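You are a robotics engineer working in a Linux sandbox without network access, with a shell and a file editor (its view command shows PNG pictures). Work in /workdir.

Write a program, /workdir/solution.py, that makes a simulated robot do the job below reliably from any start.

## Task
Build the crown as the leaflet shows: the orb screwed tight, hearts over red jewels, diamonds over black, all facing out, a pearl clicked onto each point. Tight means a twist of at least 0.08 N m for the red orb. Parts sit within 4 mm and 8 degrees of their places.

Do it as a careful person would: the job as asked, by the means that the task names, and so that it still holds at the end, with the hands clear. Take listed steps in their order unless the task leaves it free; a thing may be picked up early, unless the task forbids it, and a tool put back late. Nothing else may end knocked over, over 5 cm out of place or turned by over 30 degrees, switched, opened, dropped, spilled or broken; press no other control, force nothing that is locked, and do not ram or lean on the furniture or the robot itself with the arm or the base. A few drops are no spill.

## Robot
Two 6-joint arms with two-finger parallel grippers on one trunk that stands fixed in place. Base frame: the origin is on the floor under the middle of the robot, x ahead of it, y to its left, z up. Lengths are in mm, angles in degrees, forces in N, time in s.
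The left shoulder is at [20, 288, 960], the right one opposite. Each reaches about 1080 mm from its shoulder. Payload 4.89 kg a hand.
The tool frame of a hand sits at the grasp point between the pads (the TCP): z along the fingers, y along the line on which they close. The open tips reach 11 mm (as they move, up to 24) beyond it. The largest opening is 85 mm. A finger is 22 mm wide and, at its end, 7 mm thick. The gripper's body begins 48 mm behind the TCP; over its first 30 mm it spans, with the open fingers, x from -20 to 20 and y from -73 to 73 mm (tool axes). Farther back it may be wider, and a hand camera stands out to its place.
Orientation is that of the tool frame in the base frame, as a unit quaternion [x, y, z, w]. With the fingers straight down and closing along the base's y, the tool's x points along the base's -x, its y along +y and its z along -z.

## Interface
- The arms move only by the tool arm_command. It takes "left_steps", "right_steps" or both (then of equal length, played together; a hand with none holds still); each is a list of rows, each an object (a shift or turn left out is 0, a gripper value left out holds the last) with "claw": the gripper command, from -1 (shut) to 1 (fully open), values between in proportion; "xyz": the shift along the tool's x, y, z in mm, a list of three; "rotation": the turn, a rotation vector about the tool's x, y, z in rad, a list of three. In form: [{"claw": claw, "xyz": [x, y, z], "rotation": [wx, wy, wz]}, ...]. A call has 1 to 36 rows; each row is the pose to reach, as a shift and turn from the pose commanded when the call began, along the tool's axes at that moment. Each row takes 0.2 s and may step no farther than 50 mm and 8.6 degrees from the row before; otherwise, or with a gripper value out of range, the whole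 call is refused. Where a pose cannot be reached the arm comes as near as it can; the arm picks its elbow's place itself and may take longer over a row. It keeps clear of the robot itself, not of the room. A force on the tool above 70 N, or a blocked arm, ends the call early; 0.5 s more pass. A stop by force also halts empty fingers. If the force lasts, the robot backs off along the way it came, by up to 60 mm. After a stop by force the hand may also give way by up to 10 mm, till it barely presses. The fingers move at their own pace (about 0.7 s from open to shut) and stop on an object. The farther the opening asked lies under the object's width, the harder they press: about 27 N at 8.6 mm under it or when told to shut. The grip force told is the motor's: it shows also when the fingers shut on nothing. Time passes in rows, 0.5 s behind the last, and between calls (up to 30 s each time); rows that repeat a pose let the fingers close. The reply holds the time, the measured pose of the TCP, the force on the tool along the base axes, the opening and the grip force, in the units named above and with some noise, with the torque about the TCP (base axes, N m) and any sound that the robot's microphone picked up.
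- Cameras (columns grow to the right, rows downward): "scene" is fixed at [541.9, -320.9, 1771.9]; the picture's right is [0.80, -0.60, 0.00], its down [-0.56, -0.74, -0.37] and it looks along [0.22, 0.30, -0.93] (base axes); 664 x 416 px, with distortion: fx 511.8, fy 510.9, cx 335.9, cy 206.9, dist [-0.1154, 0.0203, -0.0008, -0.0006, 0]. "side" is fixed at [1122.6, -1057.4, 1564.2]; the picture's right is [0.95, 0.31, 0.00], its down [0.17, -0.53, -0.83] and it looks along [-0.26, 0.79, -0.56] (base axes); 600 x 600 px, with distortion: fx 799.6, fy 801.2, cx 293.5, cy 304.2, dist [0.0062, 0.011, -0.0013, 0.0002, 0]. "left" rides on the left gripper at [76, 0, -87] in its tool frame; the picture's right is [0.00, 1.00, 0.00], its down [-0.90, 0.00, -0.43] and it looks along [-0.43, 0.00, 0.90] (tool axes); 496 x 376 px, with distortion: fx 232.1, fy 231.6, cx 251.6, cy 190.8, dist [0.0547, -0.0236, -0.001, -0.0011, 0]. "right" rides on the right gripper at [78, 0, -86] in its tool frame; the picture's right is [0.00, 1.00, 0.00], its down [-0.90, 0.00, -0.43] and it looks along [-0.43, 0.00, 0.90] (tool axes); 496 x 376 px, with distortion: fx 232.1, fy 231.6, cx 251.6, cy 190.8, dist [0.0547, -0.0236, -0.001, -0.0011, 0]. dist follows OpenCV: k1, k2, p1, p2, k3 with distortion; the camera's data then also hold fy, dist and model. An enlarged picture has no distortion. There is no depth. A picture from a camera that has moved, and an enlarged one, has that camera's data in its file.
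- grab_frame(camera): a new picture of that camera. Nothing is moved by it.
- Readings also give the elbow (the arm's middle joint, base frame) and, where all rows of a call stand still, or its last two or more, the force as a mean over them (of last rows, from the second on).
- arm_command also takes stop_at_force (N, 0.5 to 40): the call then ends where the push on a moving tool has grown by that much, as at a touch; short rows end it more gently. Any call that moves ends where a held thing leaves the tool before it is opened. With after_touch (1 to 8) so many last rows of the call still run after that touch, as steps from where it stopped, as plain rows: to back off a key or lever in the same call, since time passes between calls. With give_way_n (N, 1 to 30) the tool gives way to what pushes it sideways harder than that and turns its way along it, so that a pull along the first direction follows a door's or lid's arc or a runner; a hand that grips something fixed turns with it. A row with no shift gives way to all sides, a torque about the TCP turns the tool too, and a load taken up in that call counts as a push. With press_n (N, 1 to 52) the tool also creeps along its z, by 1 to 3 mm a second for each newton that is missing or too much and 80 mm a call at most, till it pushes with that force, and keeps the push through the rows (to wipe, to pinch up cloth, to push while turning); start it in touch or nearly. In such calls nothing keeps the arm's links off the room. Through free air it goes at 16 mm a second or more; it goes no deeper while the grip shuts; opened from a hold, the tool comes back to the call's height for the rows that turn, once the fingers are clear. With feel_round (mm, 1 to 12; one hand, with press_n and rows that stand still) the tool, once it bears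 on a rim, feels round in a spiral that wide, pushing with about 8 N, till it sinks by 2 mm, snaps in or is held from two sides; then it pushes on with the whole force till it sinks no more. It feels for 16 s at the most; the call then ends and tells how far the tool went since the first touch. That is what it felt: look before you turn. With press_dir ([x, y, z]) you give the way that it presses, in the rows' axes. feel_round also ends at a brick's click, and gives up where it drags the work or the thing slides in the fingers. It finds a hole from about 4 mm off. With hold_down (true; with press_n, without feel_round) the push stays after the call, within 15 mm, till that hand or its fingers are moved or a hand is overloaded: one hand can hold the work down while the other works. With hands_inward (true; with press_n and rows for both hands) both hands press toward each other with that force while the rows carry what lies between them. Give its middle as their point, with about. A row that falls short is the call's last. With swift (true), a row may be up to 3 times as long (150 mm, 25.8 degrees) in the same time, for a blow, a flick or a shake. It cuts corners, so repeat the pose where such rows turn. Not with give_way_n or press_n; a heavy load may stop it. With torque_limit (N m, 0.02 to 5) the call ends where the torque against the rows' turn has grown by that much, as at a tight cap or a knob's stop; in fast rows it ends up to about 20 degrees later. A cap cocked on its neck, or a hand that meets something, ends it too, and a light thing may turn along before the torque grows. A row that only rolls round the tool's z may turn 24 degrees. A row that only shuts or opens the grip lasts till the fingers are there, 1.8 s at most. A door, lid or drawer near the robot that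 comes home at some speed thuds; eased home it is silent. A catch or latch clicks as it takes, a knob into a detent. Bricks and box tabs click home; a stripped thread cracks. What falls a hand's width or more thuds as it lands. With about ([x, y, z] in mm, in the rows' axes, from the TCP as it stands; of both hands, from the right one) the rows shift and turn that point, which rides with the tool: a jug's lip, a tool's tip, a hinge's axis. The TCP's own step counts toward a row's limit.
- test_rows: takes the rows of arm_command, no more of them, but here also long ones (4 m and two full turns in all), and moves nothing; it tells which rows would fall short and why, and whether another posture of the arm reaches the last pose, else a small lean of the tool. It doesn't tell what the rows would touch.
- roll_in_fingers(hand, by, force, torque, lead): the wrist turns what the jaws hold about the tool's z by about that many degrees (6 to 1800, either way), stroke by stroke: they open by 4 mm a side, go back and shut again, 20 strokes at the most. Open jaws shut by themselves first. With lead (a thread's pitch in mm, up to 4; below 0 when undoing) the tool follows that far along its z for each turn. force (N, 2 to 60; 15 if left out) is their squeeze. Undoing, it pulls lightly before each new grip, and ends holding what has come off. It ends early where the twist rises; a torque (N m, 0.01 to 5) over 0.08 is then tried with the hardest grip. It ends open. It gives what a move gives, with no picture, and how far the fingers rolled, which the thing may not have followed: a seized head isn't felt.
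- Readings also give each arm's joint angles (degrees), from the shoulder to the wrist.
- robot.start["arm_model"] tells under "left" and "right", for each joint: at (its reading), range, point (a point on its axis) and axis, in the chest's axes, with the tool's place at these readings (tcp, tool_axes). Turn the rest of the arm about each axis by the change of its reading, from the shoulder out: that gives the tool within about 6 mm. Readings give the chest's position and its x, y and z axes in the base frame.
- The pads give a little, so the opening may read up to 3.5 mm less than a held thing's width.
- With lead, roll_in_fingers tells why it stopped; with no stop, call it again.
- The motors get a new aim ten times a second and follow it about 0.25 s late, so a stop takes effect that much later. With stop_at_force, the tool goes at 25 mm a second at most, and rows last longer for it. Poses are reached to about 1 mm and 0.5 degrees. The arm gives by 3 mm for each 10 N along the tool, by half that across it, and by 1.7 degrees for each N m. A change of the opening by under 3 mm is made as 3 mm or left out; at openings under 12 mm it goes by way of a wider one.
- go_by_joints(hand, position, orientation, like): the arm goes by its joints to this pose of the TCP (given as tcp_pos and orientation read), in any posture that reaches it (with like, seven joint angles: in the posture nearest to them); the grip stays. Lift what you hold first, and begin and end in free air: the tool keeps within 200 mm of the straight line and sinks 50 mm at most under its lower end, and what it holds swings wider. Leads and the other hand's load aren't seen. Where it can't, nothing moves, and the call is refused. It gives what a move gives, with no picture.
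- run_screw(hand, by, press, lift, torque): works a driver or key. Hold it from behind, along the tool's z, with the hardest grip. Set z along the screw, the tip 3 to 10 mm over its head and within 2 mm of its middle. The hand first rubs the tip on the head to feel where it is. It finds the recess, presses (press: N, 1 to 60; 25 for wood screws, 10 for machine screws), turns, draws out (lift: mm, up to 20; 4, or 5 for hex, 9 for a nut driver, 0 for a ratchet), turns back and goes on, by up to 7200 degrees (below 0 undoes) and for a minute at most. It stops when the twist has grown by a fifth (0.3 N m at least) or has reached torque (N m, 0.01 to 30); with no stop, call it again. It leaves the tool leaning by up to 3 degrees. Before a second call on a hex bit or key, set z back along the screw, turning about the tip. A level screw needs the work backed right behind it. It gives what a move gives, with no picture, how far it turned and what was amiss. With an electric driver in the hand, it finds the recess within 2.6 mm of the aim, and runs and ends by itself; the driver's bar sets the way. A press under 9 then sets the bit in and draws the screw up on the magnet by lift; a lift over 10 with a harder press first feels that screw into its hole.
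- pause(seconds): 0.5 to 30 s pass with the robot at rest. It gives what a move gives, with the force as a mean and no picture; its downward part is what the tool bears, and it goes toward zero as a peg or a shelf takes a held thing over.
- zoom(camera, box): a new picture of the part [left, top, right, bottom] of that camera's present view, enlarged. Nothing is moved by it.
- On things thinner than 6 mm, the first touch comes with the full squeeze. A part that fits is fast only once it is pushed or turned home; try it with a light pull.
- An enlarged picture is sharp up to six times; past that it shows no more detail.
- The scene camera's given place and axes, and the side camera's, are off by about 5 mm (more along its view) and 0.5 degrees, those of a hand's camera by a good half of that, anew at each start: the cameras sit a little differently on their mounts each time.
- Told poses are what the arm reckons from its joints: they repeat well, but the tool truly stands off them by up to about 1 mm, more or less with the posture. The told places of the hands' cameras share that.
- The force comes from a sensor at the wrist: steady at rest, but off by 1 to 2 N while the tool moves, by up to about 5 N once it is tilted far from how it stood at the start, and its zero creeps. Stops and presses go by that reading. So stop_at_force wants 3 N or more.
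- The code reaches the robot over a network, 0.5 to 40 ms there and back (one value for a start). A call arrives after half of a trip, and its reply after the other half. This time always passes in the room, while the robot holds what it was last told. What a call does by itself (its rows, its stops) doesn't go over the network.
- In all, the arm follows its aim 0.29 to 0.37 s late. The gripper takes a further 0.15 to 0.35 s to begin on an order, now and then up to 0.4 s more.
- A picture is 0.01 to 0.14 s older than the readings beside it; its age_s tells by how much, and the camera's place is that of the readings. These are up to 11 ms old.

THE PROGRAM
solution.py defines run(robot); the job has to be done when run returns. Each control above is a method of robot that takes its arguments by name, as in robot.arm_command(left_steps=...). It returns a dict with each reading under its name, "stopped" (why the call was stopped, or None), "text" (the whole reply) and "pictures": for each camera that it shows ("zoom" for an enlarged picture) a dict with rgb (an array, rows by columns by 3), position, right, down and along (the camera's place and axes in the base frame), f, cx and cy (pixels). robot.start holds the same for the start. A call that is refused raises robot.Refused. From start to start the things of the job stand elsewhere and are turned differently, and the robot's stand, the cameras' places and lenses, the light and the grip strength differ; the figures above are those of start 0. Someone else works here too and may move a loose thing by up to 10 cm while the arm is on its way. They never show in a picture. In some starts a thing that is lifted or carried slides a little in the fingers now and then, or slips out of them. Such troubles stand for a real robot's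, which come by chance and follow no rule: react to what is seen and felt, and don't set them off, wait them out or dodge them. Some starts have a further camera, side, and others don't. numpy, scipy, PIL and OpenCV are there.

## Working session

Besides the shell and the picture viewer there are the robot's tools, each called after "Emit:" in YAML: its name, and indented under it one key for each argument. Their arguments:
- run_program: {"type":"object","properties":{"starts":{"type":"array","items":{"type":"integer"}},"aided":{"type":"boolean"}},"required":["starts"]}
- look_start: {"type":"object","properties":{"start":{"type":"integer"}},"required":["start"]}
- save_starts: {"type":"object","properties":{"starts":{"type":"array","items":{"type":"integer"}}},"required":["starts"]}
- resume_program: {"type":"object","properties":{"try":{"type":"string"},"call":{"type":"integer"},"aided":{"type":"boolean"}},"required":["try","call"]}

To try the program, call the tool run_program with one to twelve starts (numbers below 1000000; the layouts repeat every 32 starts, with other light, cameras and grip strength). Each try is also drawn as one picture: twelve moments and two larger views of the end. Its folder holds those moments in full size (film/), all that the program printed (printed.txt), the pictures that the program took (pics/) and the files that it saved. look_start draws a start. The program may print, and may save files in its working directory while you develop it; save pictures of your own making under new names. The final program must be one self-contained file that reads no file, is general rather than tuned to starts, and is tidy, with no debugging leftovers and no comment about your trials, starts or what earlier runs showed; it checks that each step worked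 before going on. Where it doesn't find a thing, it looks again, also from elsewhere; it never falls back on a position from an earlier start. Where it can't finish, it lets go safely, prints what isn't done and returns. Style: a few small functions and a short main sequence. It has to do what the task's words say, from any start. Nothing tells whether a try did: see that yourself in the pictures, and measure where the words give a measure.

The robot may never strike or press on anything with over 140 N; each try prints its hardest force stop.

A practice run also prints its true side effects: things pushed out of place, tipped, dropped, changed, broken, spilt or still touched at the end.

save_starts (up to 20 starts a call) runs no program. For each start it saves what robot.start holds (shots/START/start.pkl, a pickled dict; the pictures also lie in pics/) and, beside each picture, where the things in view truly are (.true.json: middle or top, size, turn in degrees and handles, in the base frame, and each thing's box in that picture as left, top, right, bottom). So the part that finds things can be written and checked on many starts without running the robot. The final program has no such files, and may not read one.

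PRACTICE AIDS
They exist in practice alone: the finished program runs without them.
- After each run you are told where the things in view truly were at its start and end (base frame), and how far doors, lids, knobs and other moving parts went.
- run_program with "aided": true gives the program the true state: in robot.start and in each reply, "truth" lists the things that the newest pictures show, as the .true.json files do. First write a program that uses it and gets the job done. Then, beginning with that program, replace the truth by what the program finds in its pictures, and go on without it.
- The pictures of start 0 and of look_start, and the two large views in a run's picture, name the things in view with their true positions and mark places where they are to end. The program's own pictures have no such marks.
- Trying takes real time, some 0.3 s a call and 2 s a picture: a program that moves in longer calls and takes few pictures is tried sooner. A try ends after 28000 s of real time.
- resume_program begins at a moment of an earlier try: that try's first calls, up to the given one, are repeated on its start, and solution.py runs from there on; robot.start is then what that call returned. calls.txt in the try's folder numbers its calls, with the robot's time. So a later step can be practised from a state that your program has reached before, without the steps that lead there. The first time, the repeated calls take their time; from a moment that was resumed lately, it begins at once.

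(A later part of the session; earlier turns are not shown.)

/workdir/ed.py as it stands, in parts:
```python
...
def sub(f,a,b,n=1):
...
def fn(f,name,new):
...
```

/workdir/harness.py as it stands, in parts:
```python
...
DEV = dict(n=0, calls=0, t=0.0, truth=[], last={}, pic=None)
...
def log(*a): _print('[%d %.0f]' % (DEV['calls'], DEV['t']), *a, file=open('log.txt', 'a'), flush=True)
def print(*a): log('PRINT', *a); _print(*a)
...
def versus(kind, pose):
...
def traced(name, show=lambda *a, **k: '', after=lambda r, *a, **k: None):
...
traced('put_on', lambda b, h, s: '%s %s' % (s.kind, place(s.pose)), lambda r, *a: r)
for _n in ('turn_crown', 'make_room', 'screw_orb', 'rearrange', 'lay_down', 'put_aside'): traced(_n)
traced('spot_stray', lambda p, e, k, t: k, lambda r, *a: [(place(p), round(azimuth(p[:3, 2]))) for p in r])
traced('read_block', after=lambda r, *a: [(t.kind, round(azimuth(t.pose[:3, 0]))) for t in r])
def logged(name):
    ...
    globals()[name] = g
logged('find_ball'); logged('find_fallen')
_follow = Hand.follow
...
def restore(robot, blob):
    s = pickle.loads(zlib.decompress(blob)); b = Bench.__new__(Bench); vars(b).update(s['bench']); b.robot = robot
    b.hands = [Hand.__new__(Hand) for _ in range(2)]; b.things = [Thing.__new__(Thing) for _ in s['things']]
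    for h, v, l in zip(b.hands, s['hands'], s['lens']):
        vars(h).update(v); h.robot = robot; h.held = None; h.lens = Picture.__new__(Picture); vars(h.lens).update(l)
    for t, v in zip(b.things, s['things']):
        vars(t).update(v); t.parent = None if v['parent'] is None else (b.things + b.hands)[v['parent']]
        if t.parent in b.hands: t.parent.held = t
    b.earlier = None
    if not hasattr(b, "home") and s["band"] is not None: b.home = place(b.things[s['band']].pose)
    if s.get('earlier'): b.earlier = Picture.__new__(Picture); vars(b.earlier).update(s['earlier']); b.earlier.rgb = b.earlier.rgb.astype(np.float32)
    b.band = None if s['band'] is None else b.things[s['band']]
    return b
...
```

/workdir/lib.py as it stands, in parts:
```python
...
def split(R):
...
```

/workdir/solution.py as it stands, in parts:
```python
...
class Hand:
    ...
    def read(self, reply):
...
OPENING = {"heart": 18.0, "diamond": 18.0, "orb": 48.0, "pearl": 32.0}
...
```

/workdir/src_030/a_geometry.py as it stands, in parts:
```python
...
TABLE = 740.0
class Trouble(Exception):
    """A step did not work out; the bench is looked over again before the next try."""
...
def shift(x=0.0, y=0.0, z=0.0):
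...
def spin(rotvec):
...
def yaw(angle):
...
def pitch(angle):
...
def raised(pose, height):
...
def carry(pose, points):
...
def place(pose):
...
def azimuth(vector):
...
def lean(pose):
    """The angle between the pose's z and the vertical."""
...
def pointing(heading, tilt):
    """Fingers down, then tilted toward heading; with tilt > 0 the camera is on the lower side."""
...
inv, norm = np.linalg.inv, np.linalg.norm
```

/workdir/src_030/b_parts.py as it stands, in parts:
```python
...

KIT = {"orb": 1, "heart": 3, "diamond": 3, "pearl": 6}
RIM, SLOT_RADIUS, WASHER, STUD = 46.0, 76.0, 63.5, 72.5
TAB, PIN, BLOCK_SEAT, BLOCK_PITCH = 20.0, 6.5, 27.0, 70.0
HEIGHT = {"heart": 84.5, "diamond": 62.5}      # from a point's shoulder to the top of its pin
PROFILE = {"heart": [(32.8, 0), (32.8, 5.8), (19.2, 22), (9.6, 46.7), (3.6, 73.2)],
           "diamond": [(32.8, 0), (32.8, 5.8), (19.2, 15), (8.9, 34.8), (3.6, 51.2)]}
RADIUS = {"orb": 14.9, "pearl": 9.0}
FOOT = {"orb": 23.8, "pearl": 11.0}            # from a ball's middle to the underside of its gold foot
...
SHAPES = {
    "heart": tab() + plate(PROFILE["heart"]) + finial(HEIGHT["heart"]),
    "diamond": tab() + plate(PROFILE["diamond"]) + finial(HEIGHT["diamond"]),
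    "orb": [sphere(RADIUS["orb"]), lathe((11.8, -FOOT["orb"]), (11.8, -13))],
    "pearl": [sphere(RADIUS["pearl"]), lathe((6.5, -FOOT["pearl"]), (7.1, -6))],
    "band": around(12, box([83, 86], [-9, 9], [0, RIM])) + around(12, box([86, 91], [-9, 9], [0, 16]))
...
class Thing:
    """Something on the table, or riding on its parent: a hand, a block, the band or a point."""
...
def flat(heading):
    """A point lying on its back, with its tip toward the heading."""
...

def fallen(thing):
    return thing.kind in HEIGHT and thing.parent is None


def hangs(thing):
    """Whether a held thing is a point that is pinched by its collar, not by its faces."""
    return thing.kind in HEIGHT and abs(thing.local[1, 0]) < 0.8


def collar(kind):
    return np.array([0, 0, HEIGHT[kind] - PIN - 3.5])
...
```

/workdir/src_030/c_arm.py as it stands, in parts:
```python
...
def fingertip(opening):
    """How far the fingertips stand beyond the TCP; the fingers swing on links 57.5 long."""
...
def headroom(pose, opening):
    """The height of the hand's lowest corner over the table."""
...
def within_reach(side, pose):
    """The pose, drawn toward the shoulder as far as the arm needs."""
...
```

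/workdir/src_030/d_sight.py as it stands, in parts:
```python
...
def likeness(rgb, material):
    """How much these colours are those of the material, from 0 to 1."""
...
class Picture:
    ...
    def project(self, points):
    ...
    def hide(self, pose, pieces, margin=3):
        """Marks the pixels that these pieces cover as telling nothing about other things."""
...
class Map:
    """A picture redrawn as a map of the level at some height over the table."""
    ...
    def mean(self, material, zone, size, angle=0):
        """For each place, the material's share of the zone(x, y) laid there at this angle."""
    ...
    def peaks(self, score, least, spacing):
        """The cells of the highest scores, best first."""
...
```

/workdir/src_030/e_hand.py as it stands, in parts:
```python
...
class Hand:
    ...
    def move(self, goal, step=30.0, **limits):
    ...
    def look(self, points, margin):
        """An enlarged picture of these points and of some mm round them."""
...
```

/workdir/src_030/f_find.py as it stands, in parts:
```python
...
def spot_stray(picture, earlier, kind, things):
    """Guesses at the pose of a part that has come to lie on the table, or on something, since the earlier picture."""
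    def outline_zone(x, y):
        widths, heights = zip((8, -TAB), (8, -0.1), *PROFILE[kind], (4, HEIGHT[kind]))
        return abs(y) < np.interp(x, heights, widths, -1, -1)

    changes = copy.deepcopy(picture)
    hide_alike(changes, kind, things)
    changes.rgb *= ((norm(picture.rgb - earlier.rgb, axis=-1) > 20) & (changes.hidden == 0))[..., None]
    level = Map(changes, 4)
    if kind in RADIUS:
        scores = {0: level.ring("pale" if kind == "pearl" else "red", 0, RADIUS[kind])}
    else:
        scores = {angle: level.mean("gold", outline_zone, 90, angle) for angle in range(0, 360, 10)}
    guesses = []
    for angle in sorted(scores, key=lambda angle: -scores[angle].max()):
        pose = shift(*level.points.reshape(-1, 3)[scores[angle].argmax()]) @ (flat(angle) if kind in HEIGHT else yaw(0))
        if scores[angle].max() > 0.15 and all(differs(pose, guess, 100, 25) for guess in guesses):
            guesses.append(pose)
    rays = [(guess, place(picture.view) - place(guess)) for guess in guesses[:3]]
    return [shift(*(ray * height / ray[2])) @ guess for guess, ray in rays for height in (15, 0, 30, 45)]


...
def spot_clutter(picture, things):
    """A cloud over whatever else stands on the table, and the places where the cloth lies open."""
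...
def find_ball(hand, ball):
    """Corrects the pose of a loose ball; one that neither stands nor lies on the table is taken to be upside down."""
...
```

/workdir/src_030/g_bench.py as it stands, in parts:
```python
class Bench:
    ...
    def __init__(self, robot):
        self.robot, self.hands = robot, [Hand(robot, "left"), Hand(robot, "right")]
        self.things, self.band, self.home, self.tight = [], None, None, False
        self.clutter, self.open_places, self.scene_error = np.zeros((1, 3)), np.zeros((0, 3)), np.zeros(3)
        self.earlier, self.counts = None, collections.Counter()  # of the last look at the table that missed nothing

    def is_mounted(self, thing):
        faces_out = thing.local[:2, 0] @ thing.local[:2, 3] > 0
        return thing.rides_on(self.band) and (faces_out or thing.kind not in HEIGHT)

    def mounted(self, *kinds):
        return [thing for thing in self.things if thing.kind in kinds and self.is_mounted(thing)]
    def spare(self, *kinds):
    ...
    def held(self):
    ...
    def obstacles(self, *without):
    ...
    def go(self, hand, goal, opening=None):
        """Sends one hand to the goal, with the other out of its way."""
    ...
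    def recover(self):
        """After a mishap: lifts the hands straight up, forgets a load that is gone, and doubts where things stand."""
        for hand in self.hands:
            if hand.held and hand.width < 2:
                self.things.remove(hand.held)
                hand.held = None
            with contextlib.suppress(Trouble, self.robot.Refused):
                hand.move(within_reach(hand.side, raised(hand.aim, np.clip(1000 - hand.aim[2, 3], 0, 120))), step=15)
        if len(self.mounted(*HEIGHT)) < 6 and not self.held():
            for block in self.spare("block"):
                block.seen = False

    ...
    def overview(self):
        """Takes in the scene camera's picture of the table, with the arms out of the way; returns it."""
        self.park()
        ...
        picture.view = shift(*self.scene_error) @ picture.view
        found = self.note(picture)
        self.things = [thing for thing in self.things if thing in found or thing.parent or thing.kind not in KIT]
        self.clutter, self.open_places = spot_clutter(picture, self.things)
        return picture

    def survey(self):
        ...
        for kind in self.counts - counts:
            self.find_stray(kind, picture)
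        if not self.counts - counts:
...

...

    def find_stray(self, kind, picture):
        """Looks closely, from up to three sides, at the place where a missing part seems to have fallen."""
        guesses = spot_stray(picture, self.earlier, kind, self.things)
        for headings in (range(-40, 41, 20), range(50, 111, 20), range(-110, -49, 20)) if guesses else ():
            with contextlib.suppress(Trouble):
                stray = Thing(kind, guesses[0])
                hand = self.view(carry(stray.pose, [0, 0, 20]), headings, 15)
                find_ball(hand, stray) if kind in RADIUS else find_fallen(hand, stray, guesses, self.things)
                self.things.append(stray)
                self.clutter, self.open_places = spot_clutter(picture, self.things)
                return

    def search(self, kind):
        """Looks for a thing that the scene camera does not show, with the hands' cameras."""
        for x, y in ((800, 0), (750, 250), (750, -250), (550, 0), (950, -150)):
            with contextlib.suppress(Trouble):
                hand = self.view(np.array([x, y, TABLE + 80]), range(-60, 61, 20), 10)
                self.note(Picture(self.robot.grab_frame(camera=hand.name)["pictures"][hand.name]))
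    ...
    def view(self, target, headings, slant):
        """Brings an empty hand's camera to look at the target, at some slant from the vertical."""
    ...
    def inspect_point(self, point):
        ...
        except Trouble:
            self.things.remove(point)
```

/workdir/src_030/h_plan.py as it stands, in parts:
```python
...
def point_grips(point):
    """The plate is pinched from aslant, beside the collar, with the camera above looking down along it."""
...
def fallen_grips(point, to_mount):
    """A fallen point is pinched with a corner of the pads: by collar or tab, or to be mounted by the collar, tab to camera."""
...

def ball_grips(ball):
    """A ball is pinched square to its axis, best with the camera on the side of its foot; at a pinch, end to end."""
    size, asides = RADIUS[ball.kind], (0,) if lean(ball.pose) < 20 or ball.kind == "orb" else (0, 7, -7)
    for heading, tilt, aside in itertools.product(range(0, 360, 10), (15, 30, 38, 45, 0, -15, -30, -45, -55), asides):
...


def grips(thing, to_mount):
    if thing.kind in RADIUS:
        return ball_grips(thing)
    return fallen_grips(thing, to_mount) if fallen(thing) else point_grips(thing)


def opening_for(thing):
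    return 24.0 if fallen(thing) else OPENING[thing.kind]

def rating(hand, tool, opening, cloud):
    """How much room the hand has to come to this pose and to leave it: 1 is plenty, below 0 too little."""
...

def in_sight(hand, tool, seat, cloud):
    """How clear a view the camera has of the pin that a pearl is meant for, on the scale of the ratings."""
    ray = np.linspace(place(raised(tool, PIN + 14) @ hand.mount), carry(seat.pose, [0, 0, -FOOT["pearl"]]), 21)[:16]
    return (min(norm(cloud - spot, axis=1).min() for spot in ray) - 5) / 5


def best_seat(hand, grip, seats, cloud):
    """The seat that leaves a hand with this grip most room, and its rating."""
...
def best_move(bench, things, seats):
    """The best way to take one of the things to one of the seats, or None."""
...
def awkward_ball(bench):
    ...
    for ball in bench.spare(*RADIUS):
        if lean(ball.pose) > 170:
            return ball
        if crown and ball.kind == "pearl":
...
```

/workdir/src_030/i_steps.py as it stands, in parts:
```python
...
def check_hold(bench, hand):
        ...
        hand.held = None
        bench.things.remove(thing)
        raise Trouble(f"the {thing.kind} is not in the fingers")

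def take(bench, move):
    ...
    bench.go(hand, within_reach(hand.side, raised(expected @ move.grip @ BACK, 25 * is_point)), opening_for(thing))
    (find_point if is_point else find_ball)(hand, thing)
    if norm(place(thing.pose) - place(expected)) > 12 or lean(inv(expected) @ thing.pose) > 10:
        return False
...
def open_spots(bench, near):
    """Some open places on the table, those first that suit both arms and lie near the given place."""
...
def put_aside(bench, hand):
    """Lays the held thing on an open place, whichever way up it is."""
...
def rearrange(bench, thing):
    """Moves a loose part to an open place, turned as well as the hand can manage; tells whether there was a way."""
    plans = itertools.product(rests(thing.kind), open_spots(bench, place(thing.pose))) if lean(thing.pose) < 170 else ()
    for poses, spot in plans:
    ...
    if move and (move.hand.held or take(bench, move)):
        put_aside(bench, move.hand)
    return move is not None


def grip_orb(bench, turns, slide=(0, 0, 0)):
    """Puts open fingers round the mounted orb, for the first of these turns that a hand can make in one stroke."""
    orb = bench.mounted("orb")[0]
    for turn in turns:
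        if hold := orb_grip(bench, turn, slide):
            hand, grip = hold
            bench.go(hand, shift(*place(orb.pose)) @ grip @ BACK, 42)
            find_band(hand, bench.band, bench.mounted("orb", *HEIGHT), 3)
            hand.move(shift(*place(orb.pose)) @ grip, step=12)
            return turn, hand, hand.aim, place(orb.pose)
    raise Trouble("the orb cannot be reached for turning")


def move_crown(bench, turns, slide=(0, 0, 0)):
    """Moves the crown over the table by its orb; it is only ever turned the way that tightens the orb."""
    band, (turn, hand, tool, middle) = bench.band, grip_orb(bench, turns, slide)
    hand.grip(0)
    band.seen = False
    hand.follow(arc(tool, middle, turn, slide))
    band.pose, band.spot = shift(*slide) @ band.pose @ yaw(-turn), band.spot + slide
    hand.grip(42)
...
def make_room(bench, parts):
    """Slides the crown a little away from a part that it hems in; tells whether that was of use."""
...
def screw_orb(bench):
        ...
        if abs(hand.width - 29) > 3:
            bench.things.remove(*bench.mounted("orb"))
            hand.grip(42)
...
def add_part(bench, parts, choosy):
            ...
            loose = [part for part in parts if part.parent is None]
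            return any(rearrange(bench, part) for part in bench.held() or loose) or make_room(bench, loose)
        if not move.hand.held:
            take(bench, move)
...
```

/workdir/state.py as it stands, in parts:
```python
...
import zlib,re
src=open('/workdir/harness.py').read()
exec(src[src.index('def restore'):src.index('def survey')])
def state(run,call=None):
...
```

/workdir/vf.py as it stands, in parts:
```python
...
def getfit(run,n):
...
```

View /workdir/v/a.png

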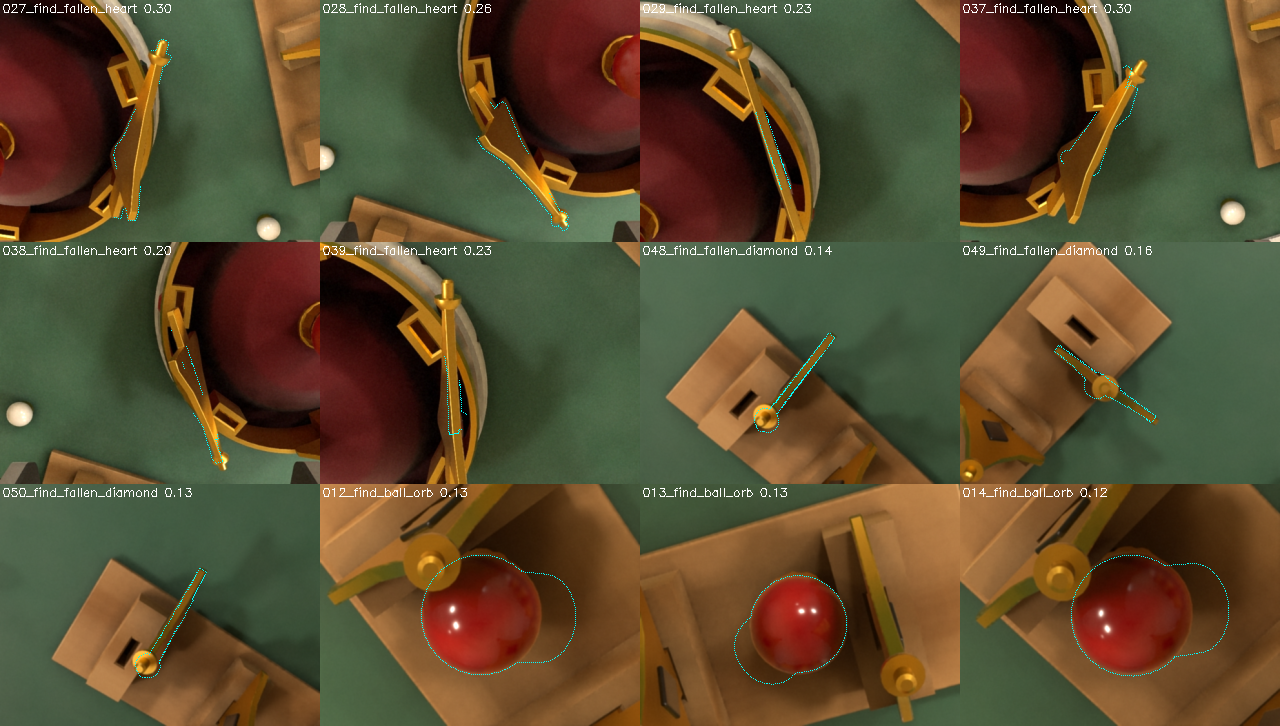

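```bash
cd /workdir; export OMP_NUM_THREADS=1; cat > e13.py <<'E'
from ed import *
sub('b','''KIT = {"orb": 1, "heart": 3, "diamond": 3, "pearl": 6}
''','''KIT = {"orb": 1, "heart": 3, "diamond": 3, "pearl": 6}
COLOUR = {"orb": "red", "heart": "gold", "diamond": "gold", "pearl": "pale"}
''')
fn('b','fallen','''
def fallen(thing):
    """Whether a thing is a loose point that lies more or less flat."""
    return thing.kind in HEIGHT and thing.parent is None and not askew(thing)


def askew(part):
    """Whether a loose part is a point that stands steeply, or a ball that is (or has to be taken to be) upside down."""
    return part.parent is None and (lean(part.pose) > 170 if part.kind in RADIUS else part.pose[2, 0] < 0.6)
''')
fn('f','spot_stray','''
def spot_changes(picture, earlier, kind, things):
    """Places where something of a part's colour has turned up since the earlier picture, the plainest first."""
    changes = copy.deepcopy(picture)
    hide_alike(changes, kind, things, 3)
    changes.rgb *= ((norm(picture.rgb - earlier.rgb, axis=-1) > 20) & (changes.hidden == 0))[..., None]
    level = Map(changes, 15)
    return [level.points[cell] for cell in level.peaks(level.ring(COLOUR[kind], 0, RADIUS.get(kind, 15)), 0.15, 80)[:3]]
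''')
fn('f','hide_alike','''
def hide_alike(picture, kind, things, margin):
    """Hides the known things that have the colour of a part of this kind."""
    for thing in things:
        if thing.kind == "band":
            picture.hide(thing.pose, SHAPES["band"][-1:] if kind == "orb" else SHAPES["band"][:-1], margin)
        elif COLOUR.get(thing.kind) == COLOUR[kind]:
            picture.hide(thing.pose, SHAPES[thing.kind], margin)
''')
fn('f','find_fallen','''
def colour_mask(picture, kind, things, scale):
    """How much each pixel speaks for a stray point, or for a stray ball's middle; scale is in pixels per mm."""
    hide_alike(picture, kind, things, int(scale) + 1)
    mask = (likeness(picture.rgb, COLOUR[kind]) * (1 - 0.4 * picture.hidden)).astype(np.float32)
    if kind in HEIGHT:
        return mask
    span = np.arange(-int(1.4 * RADIUS[kind] * scale), int(1.4 * RADIUS[kind] * scale) + 1) / (RADIUS[kind] * scale)
    disc, ring = np.hypot(span, span[:, None]) < 1, abs(np.hypot(span, span[:, None]) - 1.25) < 0.15
    return cv2.filter2D(mask, -1, disc / disc.sum() - ring / ring.sum())


def rim_marks(kind, out):
    """Points round a point's outline, that far outside it."""
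    levels = [(-out, -TAB - out), (8, -TAB - out), (8, -out), (32.8, -out), *PROFILE[kind][1:], (-out, HEIGHT[kind] + out)]
    half = np.vstack([np.linspace((0, a + out, b), (0, c + out, d), 3, endpoint=False) for (a, b), (c, d) in zip(levels, levels[1:])])
    return np.r_[half, half * [1, -1, 1]]


def match_colour(pictures, kind, spot, things):
    """Searches all poses near the spot for the one at which a stray part covers just its own colour in all pictures."""
    def colour(points):
        return np.mean([cv2.remap(mask, picture.project(points).astype(np.float32), None, cv2.INTER_LINEAR)
                        for picture, mask in zip(pictures, masks)], axis=0) * (points[..., 2] > TABLE - 3)

    masks = [colour_mask(picture, kind, things, picture.focal[0] / norm(spot - place(picture.view))) for picture in pictures]
    marks, weights, middle = np.zeros((1, 3)), np.ones(1), np.array([0, 0, 20 * (kind in HEIGHT)])
    if kind in HEIGHT:
        marks = np.r_[rim_marks(kind, -1), rim_marks(kind, 4)] - middle
        weights = np.repeat([2, -0.8], len(marks) // 2) / len(marks)
    random = np.random.default_rng(0)
    places = random.uniform([*spot[:2] - 100, TABLE], [*spot[:2] + 100, TABLE + 90], (600, 600, 3))
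    places, turns = places.reshape(-1, 3)[np.argsort(-colour(places).ravel())[:2000]], Rotation.random(2000, 0)
    for size in np.geomspace(1, 0.02, 26):
        parents = np.arange(12 * len(places)) // 12
        steps = size * random.normal(size=(len(parents), 6)) * (np.arange(len(parents)) % 12 > 0)[:, None]
        places, turns = places[parents] + 6 * steps[:, :3], Rotation.from_rotvec(0.4 * steps[:, 3:]) * turns[parents]
        scores = colour(places[:, None] + marks @ turns.inv().as_matrix()) @ weights
        best = scores.reshape(-1, 12).argmax(1) + np.arange(0, len(scores), 12)
        best = best[np.argsort(-scores[best])[:int(0.82 * len(best)) + 4]]
        places, turns = places[best], turns[best]
    if scores.max() < 0.4:
        raise Trouble(f"the stray {kind} cannot be made out")
    pose = shift(*places[0]) @ (spin(turns[0].as_rotvec(degrees=True)) @ shift(*-middle) if kind in HEIGHT else pitch(180))
    return Thing(kind, pose @ yaw(180 * (pose[2, 0] < 0)))
''')
sub('g','''        self.earlier, self.counts = None, collections.Counter()  # of the last look at the table that missed nothing
''','''        self.earlier, self.counts = None, collections.Counter()  # of the last look at the table that missed nothing
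        self.lost = {}  # for each kind, where a part was last known to be before it went out of sight

    def forget(self, thing):
        self.things.remove(thing)
        self.lost[thing.kind] = [np.array([*place(thing.pose)[:2], TABLE + 20])]
''')
sub('g','''                self.things.remove(hand.held)
''','''                self.forget(hand.held)
''')
sub('g','''        self.things = [thing for thing in self.things if thing in found or thing.parent or thing.kind not in KIT]
''','''        for thing in self.spare(*KIT):
            if thing not in found and not thing.parent:
                self.forget(thing)
''')
sub('g','''            self.things.remove(point)''','''            self.forget(point)''')
fn('g','find_stray','''
    def find_stray(self, kind, picture):
        """Looks closely, from three sides, at the places where a missing part may have fallen."""
        for spot in self.lost.get(kind, []) + spot_changes(picture, self.earlier, kind, self.things):
            with contextlib.suppress(Trouble):
                pictures = []
                for heading in (100, -100, 0):
                    hand = self.view(spot, range(heading - 20, heading + 21, 20), 30)
                    pictures.append(hand.look(spot, 115))
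                stray = match_colour(pictures, kind, spot, self.things)
                self.things.append(stray)
                self.clutter, self.open_places = spot_clutter(picture, self.things)
                if kind in RADIUS and stray.pose[2, 3] < TABLE + FOOT[kind] + 3:
                    with contextlib.suppress(Trouble):
                        find_ball(hand, stray)
                return
''')
sub('h','''def ball_grips(ball):''','''def steep_grips(point):
    """A point that stands askew is pinched by its faces, wherever its outline comes nearest to the hand."""
    corners = np.vstack(SHAPES[point.kind]) * [0, 1, 1]
    for turn, face in itertools.product(range(0, 360, 12), (90, -90)):
        tool = spin([turn, 0, 0]) @ yaw(face)
        tool = point.pose @ shift(*corners[(corners @ tool[:3, 2]).argmin()]) @ tool @ shift(z=17 - fingertip(4))
        if headroom(tool, 4) > 2:
            yield 1 - lean(tool) / 180, tool


def ball_grips(ball):''')
sub('h','''(0,) if lean(ball.pose) < 20 or ball.kind == "orb" else (0, 7, -7)''','''(0, 7, -7) if askew(ball) or ball.kind == "pearl" and lean(ball.pose) > 20 else (0,)''')
fn('h','grips','''
def grips(thing, to_mount):
    if thing.kind in RADIUS:
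        return ball_grips(thing)
    if askew(thing):
        return () if to_mount else steep_grips(thing)
    return fallen_grips(thing, to_mount) if fallen(thing) else point_grips(thing)
''')
sub('h','''        if lean(ball.pose) > 170:
''','''        if askew(ball):
''')
fn('h','in_sight','''
def in_sight(hand, tool, seat, cloud):
    """How clear a view the camera has, past the cloud and the pearl, of the pin that it is meant for; scaled as the ratings."""
    ray = np.linspace(place(raised(tool, PIN + 14) @ hand.mount), carry(seat.pose, [0, 0, -FOOT["pearl"]]), 21)
    past_pearl = norm(ray - place(raised(seat.pose, PIN + 14)), axis=1).min() - RADIUS["pearl"] - 1
    return min(past_pearl, *[norm(cloud - spot, axis=1).min() - 5 for spot in ray[:16]]) / 5
''')
sub('i','''        bench.things.remove(thing)
''','''        bench.forget(thing)
''')
sub('i','''bench.things.remove(*bench.mounted("orb"))''','''bench.forget(*bench.mounted("orb"))''')
sub('i','''    (find_point if is_point else find_ball)(hand, thing)
''','''    if not askew(thing):
        (find_point if is_point else find_ball)(hand, thing)
''')
sub('i','''open_spots(bench, place(thing.pose))) if lean(thing.pose) < 170 else ()''','''open_spots(bench, place(thing.pose))) if not askew(thing) else ()''')
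sub('i','''        put_aside(bench, move.hand)
    return move is not None
''','''        put_aside(bench, move.hand)
    return move is not None


def drag(bench, point):
    """Draws a point that no fingers can get round toward open space, under the shut fingertips; tells whether it could."""
    cloud, middle, options = bench.obstacles(point), carry(point.pose, [2, 0, 15]), []
    others, body = cKDTree(cloud), point.cloud()[::3]
    slide = max((45 * yaw(heading)[:3, 0] for heading in range(0, 360, 15)),
                key=lambda slide: sum(np.minimum(others.query(body + part * slide)[0], 25).mean() for part in (0.2, 0.5, 1)))
    for hand, heading, tilt in itertools.product(bench.hands, range(0, 360, 30), (0, 20, -20)):
        tool = shift(*middle) @ pointing(heading, tilt) @ shift(z=-fingertip(0))
        room = min(rating(hand, shift(*(part * slide)) @ raised(tool, 4), 0, cloud) for part in (0, 0.5, 1))
        options.append((room - abs(tilt) / 100, hand, tool))
    room, hand, tool = max(options, key=lambda option: option[0])
    if room > 0:
        bench.go(hand, within_reach(hand.side, raised(tool, 50)), 0)
        hand.move(raised(tool, 12))
        hand.move(raised(tool, -8), step=3, stop_at_force=4)
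        hand.move(shift(*slide) @ raised(hand.pose, -1.5), step=5, stop_at_force=12)
        point.pose = shift(*slide) @ point.pose
        hand.move(within_reach(hand.side, raised(hand.pose, 50)))
    return room > 0
''')
sub('i','''            return any(rearrange(bench, part) for part in bench.held() or loose) or make_room(bench, loose)
''','''            return (any(rearrange(bench, part) for part in bench.held() or loose)
                    or any(drag(bench, part) for part in loose if fallen(part)) or make_room(bench, loose))
''')
sub('harness.py',"'make_room', 'screw_orb'","'make_room', 'drag', 'screw_orb'")
sub('harness.py',"""traced('spot_stray', lambda p, e, k, t: k, lambda r, *a: [(place(p), round(azimuth(p[:3, 2]))) for p in r])""","""traced('spot_changes', lambda p, e, k, t: k, lambda r, *a: [p[:2].tolist() for p in r])
_match = match_colour
def match_colour(pictures, kind, spot, things):
    DEV['n'] += 1; n = 'fit%03d_match_%s' % (DEV['n'], kind); out = None; t0 = time.process_time()
    d = dict(pics=[{**vars(p), 'rgb': p.rgb.round().astype(np.uint8), 'hidden': p.hidden.copy()} for p in pictures], kind=kind, spot=spot, things=[(t.kind, t.pose) for t in things], truth=DEV['truth'])
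    try: out = _match(pictures, kind, spot, things); return out
    finally:
        d['out'] = out and out.pose; pickle.dump(d, open(n + '.pkl', 'wb')); log('   ', n, spot[:2], out and (place(out.pose), round(out.pose[2, 0], 2), versus(kind, out.pose)), '%.1fs' % (time.process_time() - t0))""")
sub('harness.py',"logged('find_ball'); logged('find_fallen')","logged('find_ball')")
sub('harness.py',"    b.earlier = None\n","    b.earlier = None; b.lost = getattr(b, 'lost', {})\n")
E
python3 e13.py; grep -n "fallen(" src/*.py | cut -c1-170; cat > t_sil.py <<'E'
from vf import *
from state import state
import time
ims=[]
for run,call,ns in (('029_start129',140,(27,28,29)),('029_start129',224,(37,38,39)),('029_start145',272,(48,49,50)),('030_start181',77,(12,13,14))):
    ds=[getfit(run,n) for n in ns]; b=state(run,call if call!=224 else 182); kind=ds[0]['kind'].split()[-1]
    things=[t for t in b.things if t.parent not in b.hands and not (t.kind in HEIGHT and t.parent is None)]
    t0=time.time(); s=match_colour([d['pic'] for d in ds],kind,place(ds[0]['pose']),things); pose=s.pose
    mid=carry(pose,[0,0,{'heart':32.25,'diamond':21.25,'orb':0}[kind]]); T=min([t for t in ds[0]['truth'] if kind in t['name']],key=lambda t:norm(mid-t['centre']))
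    print(run,mid-T['centre'],lean(pose),T['tilt'],time.time()-t0)
    b.things=things+[s]
    for h in b.hands: h.held=None
    m=best_move(b,[s],[s]); print(askew(s),m and (m.value,m.hand.name,lean(s.pose@m.grip),place(m.grip)))
E
python3 t_sil.py
```

```text
src/b_parts.py:140:def fallen(thing):
src/f_find.py:174:    if fallen(point):
src/h_plan.py:60:    return fallen_grips(thing, to_mount) if fallen(thing) else point_grips(thing)
src/h_plan.py:64:    return 24.0 if fallen(thing) else OPENING[thing.kind]
src/h_plan.py:102:        room = rating(hand, raised(seat.pose @ grip, 6 * fallen(seat)), opening_for(seat), cloud) if best[0] < 1 else 0
src/h_plan.py:119:            room = rating(hand, raised(tool, 6 * fallen(thing)), opening_for(thing), cloud)
src/i_steps.py:22:    if fallen(thing):
src/i_steps.py:296:                    or any(drag(bench, part) for part in loose if fallen(part)) or make_room(bench, loose))
029_start129 [ 0.2   0.72 -1.44] 89.46597432517834 89 3.1565587520599365
True (np.float64(-0.012291814881846053), 'left', np.float64(163.94377262055443), array([-0.  , 40.14,  6.57]))
029_start129 [ 18.65 -19.07  -4.92] 12.625871338213834 89 3.0030224323272705
True (np.float64(-0.01371864359921049), 'left', np.float64(167.37412866178616), array([-0.  ,  0.  , 91.88]))
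029_start145 [ 2.85 -1.56 -8.33] 18.3658878556056 16 3.05448579788208
True (np.float64(0.12246078257099502), 'right', np.float64(169.1804382386649), array([-0.  ,  3.43, 69.72]))
030_start181 [ 0.24 -0.5   3.06] 180.0 0 0.32868075370788574
True (np.float64(-2.51100227165551), 'right', np.float64(165.0), array([ 10.85,   0.  , -13.44]))
```

```bash
cd /workdir; export OMP_NUM_THREADS=1; python3 - <<'E'
from ed import *
sub('h','return 24.0 if fallen(thing) else OPENING[thing.kind]','return 24.0 if thing.kind in HEIGHT and not thing.parent else OPENING[thing.kind]')
E
(echo "PLAN={'heart':3,'diamond':3,'pearl':0,'orb':1}; STOP='pearl'; PART=(0.0,0.75)"; cat x_drop.py) > x2.py; X=x2.py python3 build.py; python3 - <<'E'
import re
s=open('/workdir/solution.py').read()
import pyflakes
E
python3 -m pyflakes solution.py 2>&1 | head
```

```text
1785 lines
python3.13: No module named pyflakes
Traceback (most recent call last):
  File "<stdin>", line 3, in <module>
ModuleNotFoundError: No module named 'pyflakes'
```

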